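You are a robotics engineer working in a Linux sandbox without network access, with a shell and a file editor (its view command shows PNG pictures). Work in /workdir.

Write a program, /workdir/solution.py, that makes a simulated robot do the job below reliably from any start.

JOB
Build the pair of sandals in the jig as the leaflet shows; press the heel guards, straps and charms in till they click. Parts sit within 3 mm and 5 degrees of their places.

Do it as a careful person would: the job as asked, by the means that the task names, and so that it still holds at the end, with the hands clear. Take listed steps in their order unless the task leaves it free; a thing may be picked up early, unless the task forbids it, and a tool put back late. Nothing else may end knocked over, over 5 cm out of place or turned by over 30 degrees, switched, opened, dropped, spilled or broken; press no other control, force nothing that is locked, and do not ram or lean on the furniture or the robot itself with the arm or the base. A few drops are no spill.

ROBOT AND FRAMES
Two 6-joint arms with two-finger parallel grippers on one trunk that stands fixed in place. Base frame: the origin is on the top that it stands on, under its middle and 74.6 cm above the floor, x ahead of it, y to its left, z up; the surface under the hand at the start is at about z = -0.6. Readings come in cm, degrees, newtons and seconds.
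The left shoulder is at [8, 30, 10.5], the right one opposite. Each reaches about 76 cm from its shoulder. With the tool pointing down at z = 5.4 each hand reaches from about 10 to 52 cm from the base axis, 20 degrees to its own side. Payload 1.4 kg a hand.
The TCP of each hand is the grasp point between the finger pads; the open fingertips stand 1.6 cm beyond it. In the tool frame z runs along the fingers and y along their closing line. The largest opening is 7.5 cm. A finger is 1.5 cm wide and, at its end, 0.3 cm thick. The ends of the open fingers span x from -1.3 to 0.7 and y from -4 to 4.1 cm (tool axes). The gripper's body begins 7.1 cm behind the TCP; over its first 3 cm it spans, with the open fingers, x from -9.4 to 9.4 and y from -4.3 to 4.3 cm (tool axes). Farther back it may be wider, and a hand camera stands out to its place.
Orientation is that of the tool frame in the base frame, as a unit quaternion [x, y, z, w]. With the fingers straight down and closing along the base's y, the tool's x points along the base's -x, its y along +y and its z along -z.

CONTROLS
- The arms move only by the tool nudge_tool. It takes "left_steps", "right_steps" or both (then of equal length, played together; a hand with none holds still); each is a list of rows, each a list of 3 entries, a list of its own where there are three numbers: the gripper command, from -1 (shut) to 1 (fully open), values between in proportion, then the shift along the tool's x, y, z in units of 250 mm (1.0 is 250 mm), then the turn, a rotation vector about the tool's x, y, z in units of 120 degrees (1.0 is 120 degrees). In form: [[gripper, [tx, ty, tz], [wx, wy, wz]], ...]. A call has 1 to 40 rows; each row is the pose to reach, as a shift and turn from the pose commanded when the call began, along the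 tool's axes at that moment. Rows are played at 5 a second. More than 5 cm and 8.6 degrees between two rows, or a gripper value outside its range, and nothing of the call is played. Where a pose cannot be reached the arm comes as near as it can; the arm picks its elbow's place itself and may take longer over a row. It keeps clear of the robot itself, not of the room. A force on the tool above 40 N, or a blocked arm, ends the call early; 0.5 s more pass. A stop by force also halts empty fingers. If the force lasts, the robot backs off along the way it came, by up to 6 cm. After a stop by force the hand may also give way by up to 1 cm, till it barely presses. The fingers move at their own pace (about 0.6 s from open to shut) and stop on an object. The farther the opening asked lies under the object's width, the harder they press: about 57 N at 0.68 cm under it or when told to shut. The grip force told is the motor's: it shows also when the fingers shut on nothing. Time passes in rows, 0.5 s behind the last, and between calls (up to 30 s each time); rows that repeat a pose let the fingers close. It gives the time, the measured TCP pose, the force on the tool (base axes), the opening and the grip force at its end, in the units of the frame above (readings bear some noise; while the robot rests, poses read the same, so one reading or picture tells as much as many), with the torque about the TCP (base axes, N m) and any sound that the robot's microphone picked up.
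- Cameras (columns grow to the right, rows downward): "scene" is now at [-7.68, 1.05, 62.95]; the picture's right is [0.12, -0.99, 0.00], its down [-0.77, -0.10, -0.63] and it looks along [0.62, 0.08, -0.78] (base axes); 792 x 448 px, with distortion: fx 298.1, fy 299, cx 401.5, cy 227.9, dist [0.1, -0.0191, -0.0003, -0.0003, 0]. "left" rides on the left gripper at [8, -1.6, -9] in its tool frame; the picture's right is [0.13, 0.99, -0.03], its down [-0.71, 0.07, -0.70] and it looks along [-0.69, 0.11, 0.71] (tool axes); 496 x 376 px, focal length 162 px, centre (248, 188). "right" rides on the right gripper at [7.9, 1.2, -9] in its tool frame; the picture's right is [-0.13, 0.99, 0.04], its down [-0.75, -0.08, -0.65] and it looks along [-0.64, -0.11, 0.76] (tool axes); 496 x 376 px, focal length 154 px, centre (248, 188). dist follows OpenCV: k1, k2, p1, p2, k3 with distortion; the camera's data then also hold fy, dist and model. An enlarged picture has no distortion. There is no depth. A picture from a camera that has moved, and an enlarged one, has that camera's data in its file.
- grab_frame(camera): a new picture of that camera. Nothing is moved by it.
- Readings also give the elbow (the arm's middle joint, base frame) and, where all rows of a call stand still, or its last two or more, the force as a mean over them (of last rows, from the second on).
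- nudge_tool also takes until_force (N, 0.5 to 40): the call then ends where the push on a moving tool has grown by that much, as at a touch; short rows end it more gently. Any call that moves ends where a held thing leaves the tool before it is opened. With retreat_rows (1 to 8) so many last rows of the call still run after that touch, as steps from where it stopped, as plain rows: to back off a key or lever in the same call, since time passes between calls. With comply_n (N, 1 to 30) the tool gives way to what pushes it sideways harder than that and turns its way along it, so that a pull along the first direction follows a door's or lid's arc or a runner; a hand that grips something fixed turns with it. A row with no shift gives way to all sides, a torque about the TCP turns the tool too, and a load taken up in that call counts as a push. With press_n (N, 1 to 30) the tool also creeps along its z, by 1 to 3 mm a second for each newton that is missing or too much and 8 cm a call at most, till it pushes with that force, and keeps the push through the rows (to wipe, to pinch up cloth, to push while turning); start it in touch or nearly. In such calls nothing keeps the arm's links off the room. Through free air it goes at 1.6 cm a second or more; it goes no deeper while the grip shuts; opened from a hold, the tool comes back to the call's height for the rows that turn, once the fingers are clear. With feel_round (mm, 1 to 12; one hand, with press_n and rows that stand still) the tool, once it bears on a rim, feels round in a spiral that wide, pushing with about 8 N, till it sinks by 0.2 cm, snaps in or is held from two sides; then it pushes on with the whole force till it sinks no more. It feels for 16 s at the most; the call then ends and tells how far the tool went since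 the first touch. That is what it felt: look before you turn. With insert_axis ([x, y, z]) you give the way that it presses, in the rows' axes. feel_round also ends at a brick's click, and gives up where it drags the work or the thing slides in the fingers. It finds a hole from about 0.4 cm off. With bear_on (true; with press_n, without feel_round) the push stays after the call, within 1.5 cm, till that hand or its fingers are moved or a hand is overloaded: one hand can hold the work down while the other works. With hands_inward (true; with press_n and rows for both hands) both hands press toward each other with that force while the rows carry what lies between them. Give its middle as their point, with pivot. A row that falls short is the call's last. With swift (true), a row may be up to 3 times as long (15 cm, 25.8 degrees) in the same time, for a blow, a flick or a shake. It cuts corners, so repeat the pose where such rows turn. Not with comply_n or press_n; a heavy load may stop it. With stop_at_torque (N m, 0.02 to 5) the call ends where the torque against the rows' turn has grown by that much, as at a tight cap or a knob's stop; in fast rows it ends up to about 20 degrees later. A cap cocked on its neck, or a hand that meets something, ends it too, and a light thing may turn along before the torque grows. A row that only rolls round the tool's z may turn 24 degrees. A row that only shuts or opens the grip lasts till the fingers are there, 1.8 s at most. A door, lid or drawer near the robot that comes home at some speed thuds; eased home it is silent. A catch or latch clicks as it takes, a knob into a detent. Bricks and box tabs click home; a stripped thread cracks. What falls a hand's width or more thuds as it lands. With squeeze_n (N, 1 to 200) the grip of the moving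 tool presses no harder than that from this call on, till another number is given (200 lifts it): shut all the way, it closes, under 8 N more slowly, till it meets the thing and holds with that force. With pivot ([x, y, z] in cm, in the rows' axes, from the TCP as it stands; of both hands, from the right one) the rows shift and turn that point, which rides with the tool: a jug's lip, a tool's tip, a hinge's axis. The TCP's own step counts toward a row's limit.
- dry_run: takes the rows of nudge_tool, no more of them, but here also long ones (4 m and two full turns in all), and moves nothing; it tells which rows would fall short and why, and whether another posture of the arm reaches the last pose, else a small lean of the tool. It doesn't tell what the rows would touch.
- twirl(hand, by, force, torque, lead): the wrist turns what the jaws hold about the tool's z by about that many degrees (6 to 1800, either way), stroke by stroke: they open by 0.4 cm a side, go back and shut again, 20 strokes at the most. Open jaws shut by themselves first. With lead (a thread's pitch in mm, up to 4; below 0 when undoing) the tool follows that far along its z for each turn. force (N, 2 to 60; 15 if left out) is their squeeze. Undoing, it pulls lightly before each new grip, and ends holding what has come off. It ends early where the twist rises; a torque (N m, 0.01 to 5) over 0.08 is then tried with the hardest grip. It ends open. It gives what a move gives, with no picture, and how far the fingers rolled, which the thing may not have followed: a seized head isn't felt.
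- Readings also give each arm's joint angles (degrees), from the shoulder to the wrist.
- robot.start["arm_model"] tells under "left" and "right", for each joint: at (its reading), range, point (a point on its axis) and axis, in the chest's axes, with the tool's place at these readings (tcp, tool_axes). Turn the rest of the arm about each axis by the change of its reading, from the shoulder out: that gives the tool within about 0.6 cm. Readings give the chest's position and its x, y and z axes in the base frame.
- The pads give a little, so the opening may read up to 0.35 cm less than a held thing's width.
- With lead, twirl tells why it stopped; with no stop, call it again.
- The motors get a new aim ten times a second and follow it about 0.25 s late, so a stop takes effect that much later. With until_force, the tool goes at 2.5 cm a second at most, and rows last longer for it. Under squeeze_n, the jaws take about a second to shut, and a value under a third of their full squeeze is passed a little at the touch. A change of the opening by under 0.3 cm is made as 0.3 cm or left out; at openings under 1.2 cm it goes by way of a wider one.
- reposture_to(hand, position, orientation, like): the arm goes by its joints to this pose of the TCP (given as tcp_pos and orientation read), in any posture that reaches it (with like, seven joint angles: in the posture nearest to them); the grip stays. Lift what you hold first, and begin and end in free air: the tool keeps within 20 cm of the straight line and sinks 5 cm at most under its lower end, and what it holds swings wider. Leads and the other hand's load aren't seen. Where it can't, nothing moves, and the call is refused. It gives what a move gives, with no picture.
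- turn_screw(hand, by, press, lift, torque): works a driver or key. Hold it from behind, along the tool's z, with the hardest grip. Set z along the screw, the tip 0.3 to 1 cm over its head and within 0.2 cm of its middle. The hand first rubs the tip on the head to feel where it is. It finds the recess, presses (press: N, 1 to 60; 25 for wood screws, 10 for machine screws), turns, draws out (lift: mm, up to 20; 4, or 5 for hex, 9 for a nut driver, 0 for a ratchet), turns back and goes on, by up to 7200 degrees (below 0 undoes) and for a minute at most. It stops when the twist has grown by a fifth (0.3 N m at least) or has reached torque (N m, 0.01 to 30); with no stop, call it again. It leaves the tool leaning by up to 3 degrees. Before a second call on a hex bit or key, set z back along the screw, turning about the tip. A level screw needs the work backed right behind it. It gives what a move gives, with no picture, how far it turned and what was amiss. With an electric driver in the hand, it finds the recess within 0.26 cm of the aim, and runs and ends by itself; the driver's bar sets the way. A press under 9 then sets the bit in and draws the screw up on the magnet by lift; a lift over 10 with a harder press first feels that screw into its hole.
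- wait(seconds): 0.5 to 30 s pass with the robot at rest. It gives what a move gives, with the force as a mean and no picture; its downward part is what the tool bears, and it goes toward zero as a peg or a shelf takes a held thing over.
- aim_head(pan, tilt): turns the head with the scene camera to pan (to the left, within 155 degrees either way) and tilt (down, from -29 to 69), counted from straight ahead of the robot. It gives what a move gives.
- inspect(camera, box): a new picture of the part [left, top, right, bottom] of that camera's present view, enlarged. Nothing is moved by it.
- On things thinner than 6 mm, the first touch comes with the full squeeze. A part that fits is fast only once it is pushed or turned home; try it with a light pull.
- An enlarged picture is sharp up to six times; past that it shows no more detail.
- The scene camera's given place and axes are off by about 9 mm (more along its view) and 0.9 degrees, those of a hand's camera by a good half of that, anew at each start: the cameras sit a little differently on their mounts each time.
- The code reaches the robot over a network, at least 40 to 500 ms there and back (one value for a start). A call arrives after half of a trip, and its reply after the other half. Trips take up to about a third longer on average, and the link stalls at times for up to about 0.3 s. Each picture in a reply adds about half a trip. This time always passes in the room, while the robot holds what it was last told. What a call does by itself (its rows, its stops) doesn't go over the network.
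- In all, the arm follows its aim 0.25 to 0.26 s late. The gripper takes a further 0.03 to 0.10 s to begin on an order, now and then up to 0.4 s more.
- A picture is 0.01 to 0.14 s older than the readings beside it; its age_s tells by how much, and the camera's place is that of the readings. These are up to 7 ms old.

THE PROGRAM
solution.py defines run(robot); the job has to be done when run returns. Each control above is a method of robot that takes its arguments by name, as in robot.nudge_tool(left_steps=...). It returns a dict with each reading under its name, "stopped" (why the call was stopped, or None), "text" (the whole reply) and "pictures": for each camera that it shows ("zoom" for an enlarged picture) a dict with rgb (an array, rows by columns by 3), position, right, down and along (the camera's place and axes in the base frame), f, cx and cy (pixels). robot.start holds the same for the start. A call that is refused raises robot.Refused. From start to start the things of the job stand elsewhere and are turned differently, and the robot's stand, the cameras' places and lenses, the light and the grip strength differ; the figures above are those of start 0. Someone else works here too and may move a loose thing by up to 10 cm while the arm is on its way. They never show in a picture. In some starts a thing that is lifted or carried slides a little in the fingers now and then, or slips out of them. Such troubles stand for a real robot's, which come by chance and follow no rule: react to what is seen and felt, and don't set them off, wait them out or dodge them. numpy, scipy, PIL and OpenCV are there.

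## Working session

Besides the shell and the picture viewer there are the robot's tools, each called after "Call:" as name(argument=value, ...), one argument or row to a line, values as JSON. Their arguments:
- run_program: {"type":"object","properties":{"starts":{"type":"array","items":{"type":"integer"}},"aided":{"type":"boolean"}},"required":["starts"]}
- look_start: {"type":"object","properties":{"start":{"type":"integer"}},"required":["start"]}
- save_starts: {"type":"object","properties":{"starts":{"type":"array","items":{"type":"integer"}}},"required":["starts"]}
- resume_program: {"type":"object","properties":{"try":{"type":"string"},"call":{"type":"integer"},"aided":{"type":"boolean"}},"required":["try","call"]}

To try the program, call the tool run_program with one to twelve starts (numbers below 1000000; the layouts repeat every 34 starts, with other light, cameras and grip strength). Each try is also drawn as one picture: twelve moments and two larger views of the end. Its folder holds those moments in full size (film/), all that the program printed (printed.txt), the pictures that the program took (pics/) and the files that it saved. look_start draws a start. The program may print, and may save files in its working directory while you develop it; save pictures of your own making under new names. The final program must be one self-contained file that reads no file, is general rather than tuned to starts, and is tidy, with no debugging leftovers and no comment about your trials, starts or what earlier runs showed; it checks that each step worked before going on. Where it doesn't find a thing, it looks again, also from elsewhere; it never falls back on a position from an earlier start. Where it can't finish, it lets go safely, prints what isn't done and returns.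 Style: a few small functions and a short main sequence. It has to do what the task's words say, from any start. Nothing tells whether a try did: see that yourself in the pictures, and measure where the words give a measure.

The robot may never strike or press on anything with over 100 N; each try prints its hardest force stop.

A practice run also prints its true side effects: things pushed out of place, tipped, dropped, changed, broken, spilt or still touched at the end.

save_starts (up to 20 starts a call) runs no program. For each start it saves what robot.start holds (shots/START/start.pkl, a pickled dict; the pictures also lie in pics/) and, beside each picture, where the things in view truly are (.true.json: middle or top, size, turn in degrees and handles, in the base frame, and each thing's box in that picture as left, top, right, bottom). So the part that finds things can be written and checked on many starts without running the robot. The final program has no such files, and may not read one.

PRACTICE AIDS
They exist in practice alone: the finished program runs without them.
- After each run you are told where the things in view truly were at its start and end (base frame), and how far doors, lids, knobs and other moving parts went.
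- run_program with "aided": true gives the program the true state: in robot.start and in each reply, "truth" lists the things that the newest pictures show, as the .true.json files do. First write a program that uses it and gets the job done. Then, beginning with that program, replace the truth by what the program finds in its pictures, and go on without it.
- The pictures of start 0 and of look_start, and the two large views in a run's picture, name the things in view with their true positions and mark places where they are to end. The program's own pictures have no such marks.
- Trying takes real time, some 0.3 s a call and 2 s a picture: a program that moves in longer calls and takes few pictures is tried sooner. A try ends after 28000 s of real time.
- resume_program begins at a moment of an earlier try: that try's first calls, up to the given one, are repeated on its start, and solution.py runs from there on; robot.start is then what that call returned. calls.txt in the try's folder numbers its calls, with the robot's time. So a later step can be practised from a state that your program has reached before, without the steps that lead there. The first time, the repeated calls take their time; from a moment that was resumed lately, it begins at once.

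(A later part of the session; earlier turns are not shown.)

```bash
cd /workdir && cat src/9_*.py | tail -n +417; cat src/4_*.py
```

```text
def advance(bench, part):
    """Takes the next step that brings the part to its seat."""
    examine(bench, part)
    if near_seat(part):
        return make_fast(bench, part)
    for other in bench.in_the_way(part):
        return set_aside(bench, other)
    plan = next_move(bench, part)
    return carry(bench, part, plan) if plan else set_aside(bench, part)


def free_hand(bench, arm):
    """Lays down what a hand still holds, on a free place if it can, or notes that it is lost."""
    part, room = arm.load, bench.room()
    part.T = arm.tool @ inv(arm.grasp)
    if arm.width < .1 or arm.reply[arm.side + '_gripper_force'] < .25:
        arm.load = None
        return part.lose()
    if arm.clicked:
        part.clicked = True
        return let_go(arm, arm.width + .8, 2.5)
    for plan in moves([arm], part, table_places(part, [arm], room), room)[:2]:
        with contextlib.suppress(Trouble):
            return put(bench, plan) if arm.load else None
    points = np.vstack([move(inv(arm.grasp), part.mesh.points), BODY, finger_points(arm.width)])
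    with contextlib.suppress(Trouble):
        arm.glide(lift(-max(room.headroom(room.fine, move(arm.tool, points)), 0)) @ arm.tool, 3)
    let_go(arm, arm.width + .8, 2.5)


def next_step(bench, parts):
    """What to do next, and to which part. All parts must be accounted for, since a stray one may lie in another's way."""
    for part in parts:
        if part.T is None or part.kind == 'charm' and not part.confirmed:
            return examine, part
    return advance, next(part for part in parts if not part.placed)


def attempt(bench, step, part):
    """Takes a step, and tidies up after a mishap. Returns what went wrong, if anything did."""
    try:
        step(bench, part)
    except MISHAPS as trouble:
        log('TROUBLE', part.name, trouble if isinstance(trouble, Trouble) else 'CRASH ' + __import__('traceback').format_exc())  # DEV
        if bench.active.load:
            with contextlib.suppress(*MISHAPS):
                free_hand(bench, bench.active)
        return trouble


def build(bench):
    tries, trouble = Counter(), None
    while not all(part.placed for part in bench.parts):
        step, part = next_step(bench, bench.parts)
        tries[part] += 1 + 2 * (part.T is None)
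        if tries[part] > 30:
            raise Trouble(trouble or 'the %s does not go into its place' % part.name)
        trouble = attempt(bench, step, part)


def run(robot):
    bench = None
    try:
        bench = Bench(robot)
        bench.prepare()
        build(bench)
    except (robot.Refused, *MISHAPS) as why:
        left = ', '.join(part.name for part in bench.parts if not part.placed) if bench else 'all parts'
        print('Stopped: %s. Not fitted: %s.' % (why, left))
    for arm in bench.arms if bench else []:
        with contextlib.suppress(robot.Refused, *MISHAPS):
            if arm.load:
                free_hand(bench, arm)
            park(arm, bench.room())


# ------------------------------------------------------------------ the arms

LINKS = [('z', (0, 0, 0)), ('y', (2, 0, 0)), ('y', (0, 0, 26.4)), ('y', (-6, 0, 24.5)), ('x', (0, 0, 7.4)), ('z', (0, 0, 0))]
TOOL = pose((4.4, 0, 16.63))
LIMITS = np.array([(-145, 145), (-88, 118), (24, 175), (-88, 88), (-88, 88), (-118, 118)])
FRICTION = np.array([.25, .7, -.55, .55, .55, .4])  # how far each joint trails its command, signed for dithering
STIFFNESS = np.array([2.44, 2.44, 2.44, .305, .305, .305])  # N cm per square degree
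WIDEST, TIP = 7.5, 1.6
# A finger's cross-sections: z, back and front x, inner and outer y
FINGER = np.array([(TIP, -.5, .65, .005, .2), (-1.1, -3, .65, .08, .68), (-3, -5, .65, .2, 1.5), (-5.1, -9.5, .65, .28, 2.55)])


def chain(q):
    """Frames of the six joints and of the tool, in the arm's own frame."""
    frames = [np.eye(4)]
    for j, (axis, offset) in enumerate(LINKS):
        frames.append(frames[-1] @ pose(offset) @ turn(axis, q[..., j]))
    return np.stack(frames[1:] + [frames[-1] @ TOOL], -3)


def forward(q):
    return chain(q)[..., -1, :, :]


def inverse(T):
    """Joint angles for tool poses in the arm's own frame; NaN where out of reach."""
    wrist = (T @ inv(TOOL))[..., :3, 3]
    q1 = np.arctan2(wrist[..., 1], wrist[..., 0])
    R = turn('z', -np.degrees(q1)) @ T
    pitch = (np.arctan2(R[..., 0, 2], R[..., 2, 2]) + np.pi / 4) % (2 * np.pi) - np.pi / 4
    x, z = norm(wrist[..., :2], axis=-1) - 2 - 7.4 * np.sin(pitch), wrist[..., 2] - 7.4 * np.cos(pitch)
    upper, fore = 26.4, np.hypot(6, 24.5)
    cos = (x * x + z * z - upper ** 2 - fore ** 2) / (2 * upper * fore)
    bend = np.arccos(np.where(abs(cos) < 1, cos, np.nan))
    q2 = np.arctan2(x, z) - np.arctan2(fore * np.sin(bend), upper + fore * np.cos(bend))
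    q3 = bend + np.arctan2(6, 24.5)
    q5, q6 = -np.arcsin(np.clip(R[..., 1, 2], -1, 1)), np.arctan2(R[..., 1, 0], R[..., 1, 1])
    return np.degrees(np.stack([q1, q2, q3, pitch - q2 - q3, q5, q6], -1))


def leeway(q):
    """Degrees to the nearest joint limit; those of a nearly straight elbow add little reach and count less."""
    return np.nan_to_num(np.minimum((q - LIMITS[:, 0]) / (1, 1, 3, 1, 1, 1), LIMITS[:, 1] - q).min(-1), nan=-99)


def jacobian(q):
    """How the tool shifts and turns with each joint."""
    places = forward(q + np.r_[np.zeros((1, 6)), .01 * np.eye(6)])
    return gap(places[0], places[1:]).T / .01


def gravity_loads(q):
    """Rough moments of the arm's weight about its joints."""
    frames = chain(q)
    places, axes = frames[..., :6, :3, 3], np.stack([frames[..., j, :3, 'xyz'.index(a)] for j, (a, _) in enumerate(LINKS)], -2)
    masses = np.array([0, .6, 1.1, .75, .65, .8])
    centres = np.concatenate([places[..., :5, :], move(frames[..., 5, :, :], [(0, 0, 8.8)])], -2)
    levers = np.einsum('jk,...kx->...jx', np.triu(np.ones((6, 6))) * masses, centres) - masses[::-1].cumsum()[::-1, None] * places
    return (np.cross(levers, (0, 0, -.1)) * axes).sum(-1)


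def finger_rings(width, side):
    return [np.array([(x, side * (y + width / 2), z) for x, y in ((back, inner), (front, inner), (front, outer), (back, outer))])
            for z, back, front, inner, outer in FINGER]


def finger_triangles(width):
    return np.vstack([loft(*finger_rings(width, side)) for side in (-1, 1)])


def finger_points(width):
    """Points on both fingers, for one opening or many."""
    points = []
    for z in TIP - np.array([0, .25, .5, .8, 1.2, 1.8, 2.7, 3.6, 4.6, 5.7, 6.8]):
        back, front, inner, outer = (np.interp(-z, -FINGER[:, 0], column) for column in FINGER.T[1:])
        points += itertools.product(np.linspace(back, front, 5), (-outer, -inner, inner, outer), [z])
    return points + np.sign(points) * (0, .5, 0) * np.asarray(width)[..., None, None]


SHUT_TIPS = finger_points(0)[:20]


class Arm:
    """One arm: what its motors read (`read`), where its joints truly are (`q`), and its moves."""

    # Calibration terms: base pose, camera mount, joint offsets, and the joints' sag and play under load
    USUAL = np.array([[0] * 6, [0] * 6, [0] * 6, [.02, .04, .02, .2, .22, .2], [.14, .33, .15, .1, .11, .14]])
    SPREAD = np.array([[1.5, 1.5, 1.5, 1, 1.5, 2], [.45, .45, .8, .5, .5, .5], [1e-3, 1, 1.5, 2, 2, 2],
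                       [.01, .02, .06, .15, .15, .1], [.05, .12, .05, .08, .05, .05]])

    def __init__(self, robot, side, stand):
        self.robot, self.side, self.stand, self.other = robot, side, stand, None
        self.mounting = pose((6, 30 if side == 'left' else -30, 10.5))
        self.picture = robot.start['pictures'][side]
        self.given_base, self.given_mount = stand @ self.mounting, inv(self.tool_reading(robot.start)) @ inv(self.mounting) @ camera_pose(self.picture)
        self.sightings, self.touches, self.bias, self.opening, self.white = [], [], np.zeros(6), WIDEST, np.full(3, 150.)
        self.load, self.grasp, self.span, self.clicked, self.barred = None, None, None, False, []
        self.use(self.USUAL)
        self.take_readings(robot.start)
        self.synchronise()
        self.home = self.q

    def use(self, terms):
        self.terms, self.base = terms, nudged(self.given_base, terms[0])
        self.mount = self.given_mount @ nudged(np.eye(4), terms[1])

    def errors(self, read, drive=0.):
        loads = gravity_loads(read) - np.degrees(STIFFNESS) / 100 * drive
        return self.terms[2] + self.terms[3] * loads + self.terms[4] * np.tanh(loads / (.27, .2, .35, .08, .14, .18))

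    def tool_reading(self, reply):
        R = Rotation.from_quat(reply[self.side + '_orientation']).as_matrix()
        return inv(self.mounting) @ pose(reply[self.side + '_tcp_pos'], R)

    def take_readings(self, reply):
        """Blends the joint readings with the tool's finer position reading."""
        a, sign = reply[self.side + '_joint angles'], -1 if self.side == 'left' else 1
        read = np.array([sign * a[0], a[1], a[3], a[4], sign * (a[5] - 90), sign * a[6]])
        slopes, miss = jacobian(read), gap(forward(read), self.tool_reading(reply))
        trust = slopes.T / np.array([.015, .015, .015, .08, .08, .08]) ** 2
        self.read = read + np.linalg.solve(np.eye(6) / .04 ** 2 + trust @ slopes, trust @ miss)
        self.reply, self.width = reply, reply[self.side + '_grip_width']

    def synchronise(self):
        """Commands the present pose outright, so that the next rows start from a known command."""
        self.command = self.read
        for back in (0, .5, 2):
            target = self.read.clip(LIMITS[:, 0] + back, LIMITS[:, 1] - back) - (0, 0, back, 0, 0, 0)
            T = self.mounting @ forward(target)
            try:
                self.take_readings(self.robot.reposture_to(
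                    hand=self.side, position=T[:3, 3].tolist(), like=self.reply[self.side + '_joint angles'],
                    orientation=Rotation.from_matrix(T[:3, :3]).as_quat().tolist()))
            except self.robot.Refused:
                continue
            self.command = target
            return

    @property
    def q(self):
        return self.read + self.errors(self.read, self.command - self.read)

    @property
    def tool(self):
        return self.place(self.q)

    def place(self, q):
        return self.base @ forward(q)

    def joints(self, T):
        return inverse(inv(self.base) @ T)

    def leeway(self, q):
        return leeway(q - self.terms[2])

    def calibrate(self):
        """Fits the arm's errors to all sightings and touches of the jig."""
        read, drive, seen = (np.array(column) for column in zip(*self.sightings))

        def misses(x):
            self.use(x.reshape(5, 6) * self.SPREAD + self.USUAL)
            placed = self.place(read + self.errors(read, drive)) @ self.mount @ seen
            felt = [move(self.place(at + self.errors(at, push)), finger_points(0))[:, 2].min() - JIG_TOP for at, push in self.touches]
            return np.r_[(gap(np.eye(4), placed) / [.05, .05, .05, .12, .12, .12]).ravel(), np.array(felt) / .015, x]
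        best = least_squares(misses, ((self.terms - self.USUAL) / self.SPREAD).ravel(), loss='soft_l1', f_scale=2.5, max_nfev=20)
        misses(best.x)
        return best.fun[:6 * len(read)].reshape(-1, 6)  # DEV

    def rows(self, commands):
        steps = inv(forward(self.command)) @ forward(commands)
        return {self.side + '_steps': [[self.opening / 3.75 - 1, (s[:3, 3] / 25).tolist(), (w / 120).tolist()] for s, w in zip(steps, angles(steps))]}

    def play(self, commands, **options):
        for first in range(0, len(commands), 24):
            part = np.array(commands[first:first + 24])
            try:
                self.take_readings(self.robot.nudge_tool(**self.rows(part), **options))
            except self.robot.Refused as refusal:
                self.synchronise()
                raise Trouble(refusal)
            self.command = part[-1]
            self.clicked |= any(sound in self.reply['text'] for sound in ('snap', 'click'))
            if self.reply['stopped'] or 'short' in self.reply['text']:
                why = self.reply['stopped'] or 'the arm fell short'
                log('STOP', self.reply['stopped'], self.reply['text'][:0], self.read, part[-1])  # DEV
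                if not self.reply['stopped']:
                    self.barred.append(self.command + self.errors(self.command))
                for arm in self, self.other:  # a stop resets the commands of both
                    arm.take_readings(self.reply)
                    arm.synchronise()
                if 'squeeze_n' not in options:
                    raise Trouble(why)

    def commands(self, path):
        return path - self.errors(path - self.terms[2]) + self.bias

    def shake(self, path, strengths, extra=0., **options):
        """Follows the tool poses while all joints shake, by so many times their friction, and then stands still."""
        q = self.joints(path)
        if self.leeway(q).min() < 0:
            raise Trouble('the %s arm cannot reach there' % self.side)
        commands = self.commands(q) + extra
        shakes = np.outer(strengths * (-1) ** np.arange(len(path)), FRICTION)
        self.play(np.vstack([commands + shakes, commands[-1:]]), **options)

    def glide(self, goal, settle=0, stride=.8, extra=0.):
        """Moves the tool straight to the goal; a fading shake of `settle` rows more takes out the joints' friction."""
        start = self.tool
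        step = gap(start, goal)
        count = int(max(norm(step[:3]), norm(step[3:]) / 3) / stride) + 2
        shares = np.r_[np.linspace(0, 1, count + 1)[1:], np.ones(settle)]
        path = np.array([nudged(start, share * step) for share in shares])
        self.shake(path, np.r_[np.full(count, 2.5), np.linspace(2.8, 1, settle)], extra)

    def settle(self, goal, tolerance, points=((0, 0, TIP),)):
        """Glides to the goal till these points of the tool lie within the tolerance of their places."""
        for tried in range(4):
            if tried == 2 and (abs(self.joints(goal) - self.q) > .4 + abs(FRICTION)).any():
                self.synchronise()
            self.glide(goal, 10)
            self.bias = (self.bias + .25 * (self.joints(goal) - self.q).clip(-.4, .4)).clip(-.35, .35)
            miss = norm((move(self.tool, points) - move(goal, points)) * (1, 1, .6), axis=1).max()
            log('  settle', miss, gap(goal, self.tool))  # DEV
            if miss < tolerance:
                break

    def rise(self, height):
        """Goes straight up, as far as the arm can."""
        goals = pose(np.outer(np.linspace(height, .2, 8), (0, 0, 1))) @ self.tool
        self.glide(goals[np.argmax(self.leeway(self.joints(goals)) > 1)], 1, .5)

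    def give(self, T, point):
        """How far the joints give for each newton with which a point that rides with the tool presses down."""
        force, lever = -self.base[2, :3], self.base[:3, :3].T @ (point - T[:3, 3])
        return jacobian(self.joints(T)).T @ np.r_[force, np.radians(np.cross(lever, force))] / STIFFNESS

    def stir(self, T, point, reach, twist):
        """Presses lightly with the point while the tool circles round the pose and turns to and fro."""
        phase = np.linspace(0, 1, 22)
        size, way = abs(np.sin(np.pi * phase)) ** .5, np.exp(4j * np.pi * phase)
        steps = np.c_[reach * way.real, reach * way.imag, np.zeros((22, 3)), twist * np.sin(6 * np.pi * phase)] * size[:, None]
        self.shake(np.array([nudged(T, step) for step in steps]), np.full(22, 2.8), 3 * self.give(T, point))

    def push(self, T, point, forces):
        """Presses straight down with the point, with these forces one after the other."""
        self.shake(np.array([T] * len(forces)), np.full(len(forces), 2.), np.outer(forces, self.give(T, point)))

    def touch_down(self, T, level):
        """Lowers the fingers from the pose till they touch a surface near this level. Returns the surface's height."""
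        T = lift(level - .2 - move(T, finger_points(self.width))[:, 2].min()) @ T
        self.glide(T, 2, .4)
        self.push(T, move(T, (0, 0, TIP)), np.array([1, 2, 3, 3, 3, 3]))
        return move(self.tool, finger_points(self.width))[:, 2].min()

    def grip(self, opening, squeeze=200):
        self.opening = np.clip(opening, 0, WIDEST)
        self.play([self.command] * 3, squeeze_n=squeeze)

    def view(self, point, size):
        """An enlarged picture of the ball of this size around the point."""
        camera = self.tool @ self.mount
        reply = self.robot.inspect(camera=self.side, box=zoom_box(View(self.picture, camera), point, size, 31))
        LAST[:] = reply, self  # DEV
        return View(reply['pictures']['zoom'], camera, self.white)
```

```bash
cd /workdir && cat src/2_*.py src/3_*.py
```

```text
# ------------------------------------------------------------------ the jig and the parts (right foot)

JIG_TOP, POCKET_FLOOR, SOLE_HEIGHT = .98, .37, 2.09
POCKET = smooth(np.array([
    (-.2, -8.65), (1.45, -8.4), (2.75, -7.12), (3.12, -5.05), (3.35, -2.03), (3.58, .98), (3.6, 4.01), (3.01, 6.46),
    (1.53, 8.13), (-.4, 8.58), (-2.18, 7.96), (-3.24, 6.32), (-3.55, 3.97), (-3.48, 1.01), (-3.26, -1.99),
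    (-3.06, -5), (-2.75, -6.99), (-1.76, -8.24)]), 54)
SOLE, HEEL, ROUND_AT, SQUARE_AT = grow(POCKET, -.11), (0, -5.65), (0, -5.42), (0, 3.18)
RECESS_DEPTH, WELL_DEPTH = .5, 1.29
TOE = np.array([(2.53, 6.1), (2.13, 6.81), (1.53, 7.43), (.815, 7.84), (-.1, 8.02), (-1.05, 7.9), (-1.88, 7.48), (-2.53, 6.63)])
STRAP_SLOT = np.array([(2.53, 1.33), (2.93, 1.33), (2.93, 5.43), (2.53, 5.43)])
GUARD_SLOT = np.vstack([arc(2.52, 186.7, 353.3, 11, HEEL), arc(2.15, 352.2, 187.8, 11, HEEL)])
FLANK = np.vstack([GUARD_SLOT[11], (2.53, -1.45), STRAP_SLOT])
RECESS = np.vstack([FLANK, TOE, mirror(FLANK), GUARD_SLOT[:11]])
BED = grow(np.vstack([FLANK[1], TOE, FLANK[1] * (-1, 1), GUARD_SLOT[:10:-1]]), -.075)
LETTERS = {'left': [(-.36, -6.15), (.4, -6.15), (.4, -5.86), (0, -5.86), (0, -4.22), (-.36, -4.22)],
           'right': [(-.45, -6.15), (-.1, -6.15), (-.1, -5.3), (.1, -5.3), (.1, -6.15), (.47, -6.15), (.47, -4.4), (.3, -4.22), (-.45, -4.22)]}
PLATE, BOLTS = rounded(21, 21, .5), np.array([(-11.65, 0, 0), (11.65, 0, 0)])
POCKETS = POCKET + (5, 0), mirror(POCKET + (5, 0))
JIG = Mesh([prism(PLATE, POCKET_FLOOR, JIG_TOP), prism(PLATE, 0, POCKET_FLOOR - .001),
            *(cavity(o, POCKET_FLOOR, JIG_TOP) for o in POCKETS)], .5, lambda p: abs(p[:, 2] - POCKET_FLOOR + .001) > 1e-4)
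BED_HEIGHT, CUSHION_HEIGHT, GUARD_HEIGHT, STRAP_HEIGHT, RACK_HEIGHT, HEAD, PEG = .85, .7, 3.56, 4.56, 1.29, .8, .6
ROUND, SQUARE = circle(1.484, 24), rounded(3.37, 2.97, .78)
RACK_HOLES = [(3.6 * k - 9, 0) for k in range(6)]


def sole_mesh(flip):
    def shown(points):
        on_floor = [cv2.pointPolygonTest(flip(BED).astype('f'), point[:2], True) > -.2 for point in points]
        return (abs(points[:, 2] + WELL_DEPTH + .001) > 1e-4) & (on_floor | (abs(points[:, 2] + RECESS_DEPTH) > 1e-4))
    wells = [cavity(o, -WELL_DEPTH, -RECESS_DEPTH) for o in (circle(1.555, 20, ROUND_AT), rounded(3.49, 3.12, .86) + SQUARE_AT)]
    slots = [cavity(grow(o, -.002), -WELL_DEPTH - .001, -RECESS_DEPTH) for o in (STRAP_SLOT, mirror(STRAP_SLOT), GUARD_SLOT)]
    layers = [prism(flip(SOLE), -WELL_DEPTH, 0), prism(flip(SOLE), -SOLE_HEIGHT, -WELL_DEPTH - .001)]
    return Mesh([*layers, cavity(flip(RECESS), -RECESS_DEPTH, 0), *wells, *slots], .25, shown, [ring(flip(RECESS), -RECESS_DEPTH)])


def footbed_mesh(flip, letter):
    return Mesh([prism(flip(BED), 0, BED_HEIGHT), cavity(np.array(letter), BED_HEIGHT - .005, BED_HEIGHT)], .25)


def guard_mesh():
    section = np.array([(2.215, GUARD_HEIGHT), (2.485, GUARD_HEIGHT), (2.485, 0), (2.215, 0)])
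    return Mesh([loft(*[np.c_[np.outer(section[:, 0], way), section[:, 1]] for way in arc(1, 190.2, 349.8, 13)])], .15)


def strap_mesh():
    ways = np.vstack([(1, 0), arc(1, 0, 90, 7)])
    half = np.vstack([(2.92, 1.24), ways[1:] * (2, 1.96) + (.92, STRAP_HEIGHT - 1.96)])
    outer = np.vstack([half, mirror(half)])
    inner = outer - .36 * np.vstack([ways, mirror(ways)])
    band = loft(*[np.array([(o[0], -2.8, o[1]), (o[0], 2.8, o[1]), (i[0], 2.8, i[1]), (i[0], -2.8, i[1])]) for o, i in zip(outer, inner)])
    tabs = [prism(rounded(.33, 3.98, .01, 2) + (x, .4), 0, 1.241) for x in (-2.735, 2.735)]
    holes = [cavity(circle(.265, 12, (0, y)), STRAP_HEIGHT - .005, STRAP_HEIGHT) for y in (-1.9, 0, 1.9)]
    return Mesh([band, *tabs, *holes], .2, lambda p: abs(p[:, 2] - 1.241) > 1e-4)


def rack_mesh():
    holes = [cavity(circle(.255, 12, at), RACK_HEIGHT - .005, RACK_HEIGHT) for at in RACK_HOLES]
    return Mesh([prism(rounded(21.94, 2.8, .03, 2), 0, RACK_HEIGHT), *holes], .2)


def charm_mesh(outline):
    peg = loft(ring(circle(.138, 12), -PEG), ring(circle(.24, 12), .19 - PEG), ring(circle(.24, 12), .001))
    return Mesh([prism(outline, 0, HEAD), peg], .08, lambda p: abs(p[:, 2] - .001) > 1e-4)


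def both_halves(half):
    """A closed outline from its right half, which runs from the heel end to the toe end."""
    return np.vstack([half, mirror(half[1:-1])])


def five_times(half):
    """A five-fold outline from half a sector, which runs from a notch to the point at the toe end."""
    sector = np.vstack([half, mirror(half[1:-1])])
    return np.vstack([sector @ turn('z', 72 * k)[:2, :2].T for k in range(5)])


CHARMS = {
    'cloud': both_halves(np.array([(0, -.49), (.621, -.49), (.81, -.396), (.896, -.195), (.898, -.02), (.697, .195), (.487, .226),
                                   (.435, .454), (.221, .616), (0, .659)])),
    'ball': circle(.78, 24),
    'star': five_times(np.array([(.309, .425), (.077, .842), (0, .878)])),
    'diamond': rounded(1.37, 1.37, .195, 3) @ turn('z', 45)[:2, :2],
    'heart': both_halves(np.array([(0, -.773), (.086, -.69), (.742, .021), (.819, .256), (.745, .524), (.52, .7), (.226, .703), (0, .531)])),
    'flower': five_times(np.array([(.323, .446), (.293, .632), (.169, .764), (0, .815)]))}


def stable_rests(mesh, symmetry):
    """Directions, in a shape's own frame, that may point down while it lies at rest."""
    planes = ConvexHull(mesh.hull).equations
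    normals, depths = planes[:, :3], -planes @ (*mesh.centre_of_mass, 1)
    feet = mesh.centre_of_mass + normals * depths[:, None]
    stable = ((feet @ normals.T + planes[:, 3]).max(1) < .02) & (depths < 2.2 * depths.min() + .1)
    rests = []
    for normal in normals[stable][np.argsort(depths[stable])]:
        if all((symmetry[:, :3, :3] @ normal @ rest).max() < .9 for rest in rests):
            rests.append(normal)
    return rests


def steadiness(mesh, rest):
    """By how many degrees a shape can be tipped before it falls off this rest."""
    points = move(righted(rest), mesh.hull - mesh.centre_of_mass)
    foot = points[points[:, 2] < points[:, 2].min() + .003 * mesh.size]
    return np.degrees(np.arctan2((foot[:, :2] @ circle(1).T).max(0).min(), -foot[0, 2]))


def orientations(rests, symmetry, step):
    """Turns that lay a shape on each of these rests at all headings, leaving out look-alikes."""
    turns = []
    for rest in rests:
        alike = (symmetry[:, :3, :3] @ rest @ rest > .999).sum()
        turns += list(turn('z', np.arange(0, 360 / alike, step)) @ righted(rest))
    return np.array(turns)


def folds(count):
    return turn('z', np.arange(count) * 360 / count)


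class Part:
    """A thing on the table. Its place is `seat` in the frame of its `host`, which it enters by `entry` cm."""

    def __init__(self, name, kind, mesh, colour, symmetry=folds(1), host=None, seat=None, entry=0., outlines=None):
        self.name, self.kind, self.mesh, self.colour, self.symmetry = name, kind, mesh, colour, symmetry
        self.host, self.seat, self.entry, self.outlines = host, seat, entry, outlines
        self.rests = stable_rests(mesh, symmetry) if kind in ('guard', 'strap', 'charm') else [np.array([0, 0, -1.])]
        self.T, self.presses = None, 0
        self.last_places, self.wrong_places, self.hints, self.searches, self.sights, self.failed_holds = [], [], [], [], [], []
        self.placed = self.clicked = self.confirmed = self.seen_closely = self.carried = self.turned_over = False

    @property
    def middle(self):
        return move(self.T, self.mesh.middle)

    @property
    def seats(self):
        """Its place as it may be turned there, all looking alike."""
        return self.host.T @ self.seat @ self.symmetry

    @property
    def outline(self):
        """The ground that it covers."""
        return cv2.convexHull(move(self.T, self.mesh.hull)[:, :2].astype('f'))[:, 0]

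    def distance_to(self, points):
        """From the ground that it covers to the nearest of the points; below 0 for one inside."""
        outline = self.outline
        return -max(cv2.pointPolygonTest(outline, (float(p[0]), float(p[1])), True) for p in points)

    def may_be_at(self, point):
        """False where it was looked for in vain, and for a white part at the jig's bolts, which look much like it."""
        return all(norm((point - at)[:2]) > 1.5 for at in self.wrong_places + list(BOLTS) * (self.colour == 'white' and not self.carried))

    def follow_hint(self, least):
        """Supposes that it lies where something looked most like it."""
        score, spot = max((hint for hint in self.hints if self.may_be_at(hint[1])), key=lambda hint: hint[0], default=(0, None))
        if score > least and self.mesh.size < 5:
            self.T = self.poses_at(spot + (0, 0, .6), 360)[0]

    def lose(self):
        (self.last_places if self.confirmed else self.wrong_places).append(self.middle * (1, 1, 0))
        self.last_places = self.last_places or self.wrong_places[:1]
        self.T, self.wrong_places, self.confirmed, self.seen_closely = None, self.wrong_places * (not self.confirmed), False, False

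    def look_alike(self, T, like):
        """Of the poses that look the same as T, the one that is turned least from `like`."""
        return T @ self.symmetry[norm(angles(inv(like) @ T @ self.symmetry), axis=1).argmin()]

    def poses_at(self, point, step, rests=None):
        """All the ways it may lie with its middle at the point."""
        return pose(point) @ orientations(rests or self.rests, self.symmetry, step) @ pose(-self.mesh.middle)


def make_parts():
    """The rack, and the parts in the order of the leaflet."""
    jig = Part('jig', 'jig', JIG, 'dark')
    jig.T, jig.placed = np.eye(4), True
    feet = [('left', mirror, -5, 'orange', [('cloud', 'white', 1), ('ball', 'blue', 24), ('star', 'yellow', 5)]),
            ('right', np.array, 5, 'teal', [('diamond', 'green', 4), ('heart', 'red', 1), ('flower', 'purple', 5)])]
    either_end = np.array([np.eye(4), lift(GUARD_HEIGHT) @ turn('y', 180)])
    either_face = np.array([np.eye(4), lift(CUSHION_HEIGHT) @ turn('y', 180)])
    parts = []
    for foot, flip, x, colour, charms in feet:
        sole = Part(foot + ' sole', 'sole', sole_mesh(flip), 'white', folds(1), jig, pose((x, 0, POCKET_FLOOR + SOLE_HEIGHT)), .6,
                    [flip(SOLE), flip(RECESS)])
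        strap = Part(colour + ' strap', 'strap', strap_mesh(), colour, folds(1), sole, pose((0, 2.98, -1.24)), 1.24)
        parts += [sole, strap,
                  Part(colour + ' heel guard', 'guard', guard_mesh(), colour, either_end, sole, pose((0, -5.63, -1.26)), 1.26),
                  Part(foot + ' footbed', 'footbed', footbed_mesh(flip, LETTERS[foot]), 'cream', folds(1), sole, lift(-RECESS_DEPTH),
                       RECESS_DEPTH, [flip(BED)])]
        for name, outline, shade, count, at in ('round', ROUND, 'blue', 24, ROUND_AT), ('square', SQUARE, 'pink', 2, SQUARE_AT):
            parts.append(Part('%s %s cushion' % (foot, name), 'cushion', Mesh([prism(outline, 0, CUSHION_HEIGHT)], .12), shade,
                              (folds(count)[:, None] @ either_face).reshape(-1, 4, 4), sole, pose((*at, .05 - WELL_DEPTH)), .75))
        for y, (name, shade, count) in zip((-1.9, 0, 1.9), charms):
            parts.append(Part('%s %s charm' % (shade, name), 'charm', charm_mesh(CHARMS[name]), shade, folds(count), strap,
                              pose((0, y, STRAP_HEIGHT)), PEG))
    parts.sort(key=lambda part: ('sole', 'cushion', 'footbed', 'guard', 'strap', 'charm').index(part.kind))
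    return Part('rack', 'rack', rack_mesh(), 'dark', folds(2)), parts


# ------------------------------------------------------------------ fitting shapes to pictures

def camera_pose(picture):
    u, _, v = np.linalg.svd(np.array([picture['right'], picture['down'], picture['along']], float).T)
    return pose(picture['position'], u @ v)


class View:
    """A picture with the pose of its camera, and how light grey looks to that camera."""

    def __init__(self, picture, T, white=np.full(3, 150.)):
        self.rgb, self.T, self.white, self.blurs = picture['rgb'], T, white, {}
        self.focal = np.array([picture['f'], picture.get('fy') or picture['f']])
        self.centre = np.array([picture['cx'], picture['cy']]) - .5
        self.lens = np.zeros(2) if picture.get('dist') is None else picture['dist'][:2]
        self.size = np.array(self.rgb.shape[1::-1])

    def pixels(self, seen):
        """Pixels of points that are given in the camera's frame."""
        ray = seen[..., :2] / np.maximum(seen[..., 2:], 1e-3)
        if any(self.lens):
            r2 = np.minimum((ray * ray).sum(-1, keepdims=True), 3)
            ray = ray * (1 + self.lens[0] * r2 + self.lens[1] * r2 * r2)
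        return ray * self.focal + self.centre

    def project(self, points):
        return self.pixels(move(inv(self.T), points))

    def shows(self, pixels, border=0):
        return ((pixels >= border) & (pixels <= self.size - 1 - border)).all(-1)

    def cropped(self, point, size):
        left, top, right, bottom = zoom_box(self, point, size, 20)
        part = copy.copy(self)
        part.rgb, part.centre, part.blurs = self.rgb[top:bottom, left:right], self.centre - (left, top), {}
        part.size = np.array(part.rgb.shape[1::-1])
        return part

    def blurred(self, scale):
        if scale not in self.blurs:
            self.blurs[scale] = cv2.GaussianBlur(self.rgb.astype('f'), (0, 0), .7 * scale)
        return self.blurs[scale]


def zoom_box(view, point, size, least):
    """The pixels that hold the ball of this size around the point."""
    seen = move(inv(view.T), point)
    half = np.maximum(least, view.focal[0] * size / 2 * np.hypot(seen[:2], seen[2]) / max(seen[2], 3) ** 2)
    half = np.minimum(half, view.size / 2)
    middle = np.clip(view.project(point), half, view.size - half)
    return np.r_[middle - half, middle + half].round().astype(int).tolist()


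def hidden(points, triangles):
    """Which points lie behind the back faces among the triangles, seen from the origin."""
    volume = np.linalg.det(triangles)
    triangles, volume = triangles[volume > 1e-9], volume[volume > 1e-9].astype('f')
    a, b, c = (points.astype('f') @ np.cross(triangles[:, i - 1], triangles[:, i]).T.astype('f') for i in range(3))
    nearer = (1 - .04 / norm(points, axis=1)).astype('f')[:, None]
    return ((a >= 0) & (b >= 0) & (c >= 0) & ((a + b + c) * nearer > volume)).any(1)


Edges = namedtuple('Edges', 'index pixels normals outline weight')


def edges(mesh, T, view, blockers=None):
    """The edge samples in sight; on the outline, their normals point outward."""
    C = inv(view.T) @ T
    sight = unit(inv(C)[:3, 3] - mesh.points)
    front1, front2 = (mesh.face1 * sight).sum(1), (mesh.face2 * sight).sum(1)
    outline = (front1 * front2 < 0) & mesh.convex
    crease = mesh.sharp & (front1 > .05) & (front2 > .05)
    seen = move(C, mesh.points)
    pixels = view.pixels(seen)
    i = np.flatnonzero((outline | crease) & (mesh.weight > 0) & (seen[:, 2] > 2) & view.shows(pixels, 3))
    triangles = move(C, mesh.tri)
    if blockers is not None:
        triangles = np.r_[triangles, move(inv(view.T), blockers)]
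    i = i[~hidden(seen[i], triangles)]
    along = view.pixels(seen[i] + .01 * mesh.along[i] @ C[:3, :3].T) - pixels[i]
    length = np.minimum(1, 100 * norm(along, axis=1) * seen[i, 2] / view.focal[0])
    normals = unit(along)[:, ::-1] * (-1, 1) * np.where(front1[i] > 0, 1, -1)[:, None]
    return Edges(i, pixels[i], normals, outline[i], length * mesh.weight[i])


def scan(view, found, scale):
    """Offsets (pixels) and strengths of the picture's edges across each sample."""
    steps = np.arange(-9, 10) * scale
    across, along = found.normals[:, None, None], found.normals[:, None, None, ::-1] * (1, -1)
    grid = found.pixels[:, None, None] + across * steps[:, None, None] + along * scale * np.linspace([-3], [3], 5)
    colours = cv2.remap(view.blurred(scale), grid.astype('f').reshape(len(grid), -1, 2), None, cv2.INTER_LINEAR,
                        borderMode=cv2.BORDER_REPLICATE).reshape(len(grid), -1, 5, 3).mean(2)
    change = colours[:, 2:] - colours[:, :-2]
    contrast = np.sqrt((change.mean(2) ** 2 + 3 * change.var(2)) / (colours[:, 1:-1].mean(2) + 15))
    a, b, c = contrast[:, :-2], contrast[:, 1:-1], contrast[:, 2:]
    peak = (b > a) & (b >= c)
    offsets = steps[2:-2] + scale * peak * (c - a) / np.maximum(2 * (2 * b - a - c), 1e-6)
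    return offsets, peak * b * b / (b * b + .08 + .3 / scale ** 2)


def match_edges(mesh, T, view, found, offsets, strengths, width):
    """For each sample: how its pixel follows the pose, the miss to its likeliest edge, and that edge's worth."""
    points = move(T, mesh.points[found.index])
    seen = move(inv(view.T), points)
    pixels, normals = view.pixels(seen), found.normals
    misses = offsets - ((pixels - found.pixels) * normals).sum(1)[:, None]
    worths = strengths * np.exp(-.5 * (misses / width) ** 2)
    best = np.arange(len(points)), worths.argmax(1)
    slope = np.c_[normals * view.focal, -(normals * (pixels - view.centre)).sum(1)] / seen[:, 2:] @ view.T[:3, :3].T
    slopes = np.c_[slope, np.radians(np.cross(points - T[:3, 3], slope))]
    return np.c_[slopes, misses[best], worths[best], found.weight]


def fit(mesh, guess, views, spread, blockers=None, scales=(4, 2, 1, 1), axes=np.eye(3), start=None):
    """The pose near the guess at which the shape's edges lie on those in the views, and the share that do."""
    T = guess if start is None else start
    prior = np.kron(np.eye(2), axes.T) / np.array(spread)[:, None]
    prior = prior.T @ prior
    for scale in scales:
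        scans = [(view, edges(mesh, T, view, blockers)) for view in views]
        scans = [(view, found, *scan(view, found, scale)) for view, found in scans if len(found.index) > 5]
        if not scans:
            return T, 0.
        for width in scale * np.array([3, 2.2, 1.6, 1.2, .9, .7]):
            rows = np.vstack([match_edges(mesh, T, *s, width) for s in scans])
            slopes, (miss, worth, weight) = rows[:, :6], rows[:, 6:].T
            trusted = slopes.T * weight * worth / (worth + .15) / (4 * width * width)
            T = nudged(T, np.linalg.solve(prior + trusted @ slopes, trusted @ miss - prior @ gap(guess, T)))
    return T, weight @ worth / weight.sum()


def edge_field(image):
    """Each pixel's edge strength (0 to 1) and the doubled angle of its gradient, as a complex number."""
    image = image.astype('f')
    grey = image.mean(2, keepdims=True)
    image = grey + 1.7 * (image - grey)
    slope = (cv2.Sobel(image, -1, 1, 0) + 1j * cv2.Sobel(image, -1, 0, 1)) / 4
    field = (slope * slope).mean(2) / (grey[..., 0] + 15)
    return field / (abs(field) + 1)


# Hue (degrees), its tolerance and the range of saturation, after white balance
COLOURS = {'blue': (-153, 20, .3, 9), 'pink': (-15, 16, .25, .8), 'cream': (53, 14, .27, .62), 'orange': (32, 13, .5, 9),
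           'teal': (178, 18, .3, 9), 'yellow': (53, 12, .58, 9), 'green': (105, 28, .3, 9), 'red': (4, 19, .5, 9),
           'purple': (-88, 25, .22, 9), 'white': (0, 999, -1, .09), 'dark': (0, 999, -1, .25)}


def chroma(balanced):
    """Colour as a complex number: its angle is the hue, its length the saturation."""
    red, green, blue = np.moveaxis(np.log(balanced + .03), -1, 0)
    return red - (green + blue) / 2 + .866j * (green - blue)


def tint(balanced, colour):
    """How much each pixel looks like this colour, from 0 to 1."""
    hue, tolerance, least, most = COLOURS[colour]
    c = chroma(balanced)
    off = np.degrees(np.angle(c * np.exp(-1j * np.radians(hue)).astype('F')))
    inside = np.minimum(abs(c) - least, most - abs(c)) / .1 + .5
    level = balanced.max(-1)
    bright = {'white': level - .45, 'dark': np.minimum(.62 - level, 9 * level)}.get(colour, level - .08) / .15
    return (np.exp(-(off / tolerance) ** 4) * inside.clip(0, 1) * bright.clip(0, 1)).astype('f')


def evidence(image, white, colour, border):
    """Maps of how well an outline (16 directions) or a crease (8) would lie on each pixel."""
    image = cv2.GaussianBlur(image.astype('f'), (0, 0), .6)
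    field, shade = edge_field(image), tint(image / white.astype('f'), colour)
    ways = np.exp(2j * np.pi * np.arange(16) / 16).astype('F')
    creases = [abs(field) * ((field / (abs(field) + 1e-6) / way ** 2).real.clip(0, 1)) ** 2 for way in ways[:8]]
    outlines = []
    for k, way in enumerate(ways):
        inside, outside = (ndimage.shift(shade, (step * way.imag, step * way.real), order=1) for step in (1.8, -1.8))
        outlines.append(creases[k % 8] + np.maximum(inside * (1 - outside), .6 * (colour == 'white') * creases[k % 8]) - .6)
    maps = [cv2.GaussianBlur(m.astype('f'), (0, 0), .8) for m in outlines + [.6 * (c - .2) for c in creases]]
    return np.pad(maps, ((0, 0), (border, border), (border, border)))


def search(mesh, poses, view, reach, colour, blockers=None, detail=50):
    """Slides each pose across the view, by up to `reach` cm, to where it matches best: scores and poses."""
    depth = move(inv(view.T), move(poses[0], mesh.middle))[2]
    scale = min(1., detail * depth / (mesh.size * view.focal[0]))
    per_cm = scale * view.focal[0] / depth
    r = int(reach * per_cm) + 1
    small = cv2.resize(view.rgb, None, fx=scale, fy=scale, interpolation=cv2.INTER_AREA)
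    windows = np.lib.stride_tricks.sliding_window_view(evidence(small, view.white, colour, r + 1), (2 * r + 1,) * 2, (1, 2))
    scores, slid = [], []
    for T in poses:
        found = edges(mesh, T, view, blockers)
        x, y = ((found.pixels + .5) * scale + .5).round().astype(int).T
        way = np.round(np.arctan2(*found.normals.T[::-1]) * 8 / np.pi).astype(int)
        rays = np.c_[(found.pixels + 2 * found.normals / scale - view.centre) / view.focal, np.ones(len(x))]
        rim = found.outline & ~hidden(999 * rays, move(inv(view.T) @ T, mesh.tri))
        total = np.tensordot(found.weight.astype('f'), windows[np.where(rim, way % 16, 16 + way % 8), y, x], 1)
        dy, dx = np.unravel_index(total.argmax(), total.shape)
        scores.append(total.max() * mesh.step / (3 * mesh.size))
        slid.append(pose(view.T[:3, :2] @ (dx - r, dy - r) / per_cm) @ T)
    return np.array(scores), np.array(slid)


def best_pose(part, poses, view, reach, spread, tries=4, blockers=None):
    """The best fit among the poses that match best when slid across the view: its score, pose and share of edges."""
    scores, slid = search(part.mesh, poses, view, reach, part.colour, blockers)
    pixel = part.mesh.size * view.focal[0] / norm(slid[0, :3, 3] - view.T[:3, 3]) / 50
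    scales = np.maximum(1, np.array([1.5, 1, .6, .3]) * pixel)
    fits = [fit(part.mesh, slid[i], [view], spread, blockers, scales) for i in np.argsort(-scores)[:tries]]
    fitted = np.array([T for T, _ in fits])
    scores = (search(part.mesh, fitted, view, 0, part.colour, blockers)[0] + [share for _, share in fits]) / 2
    return scores.max(), *fits[scores.argmax()]
```

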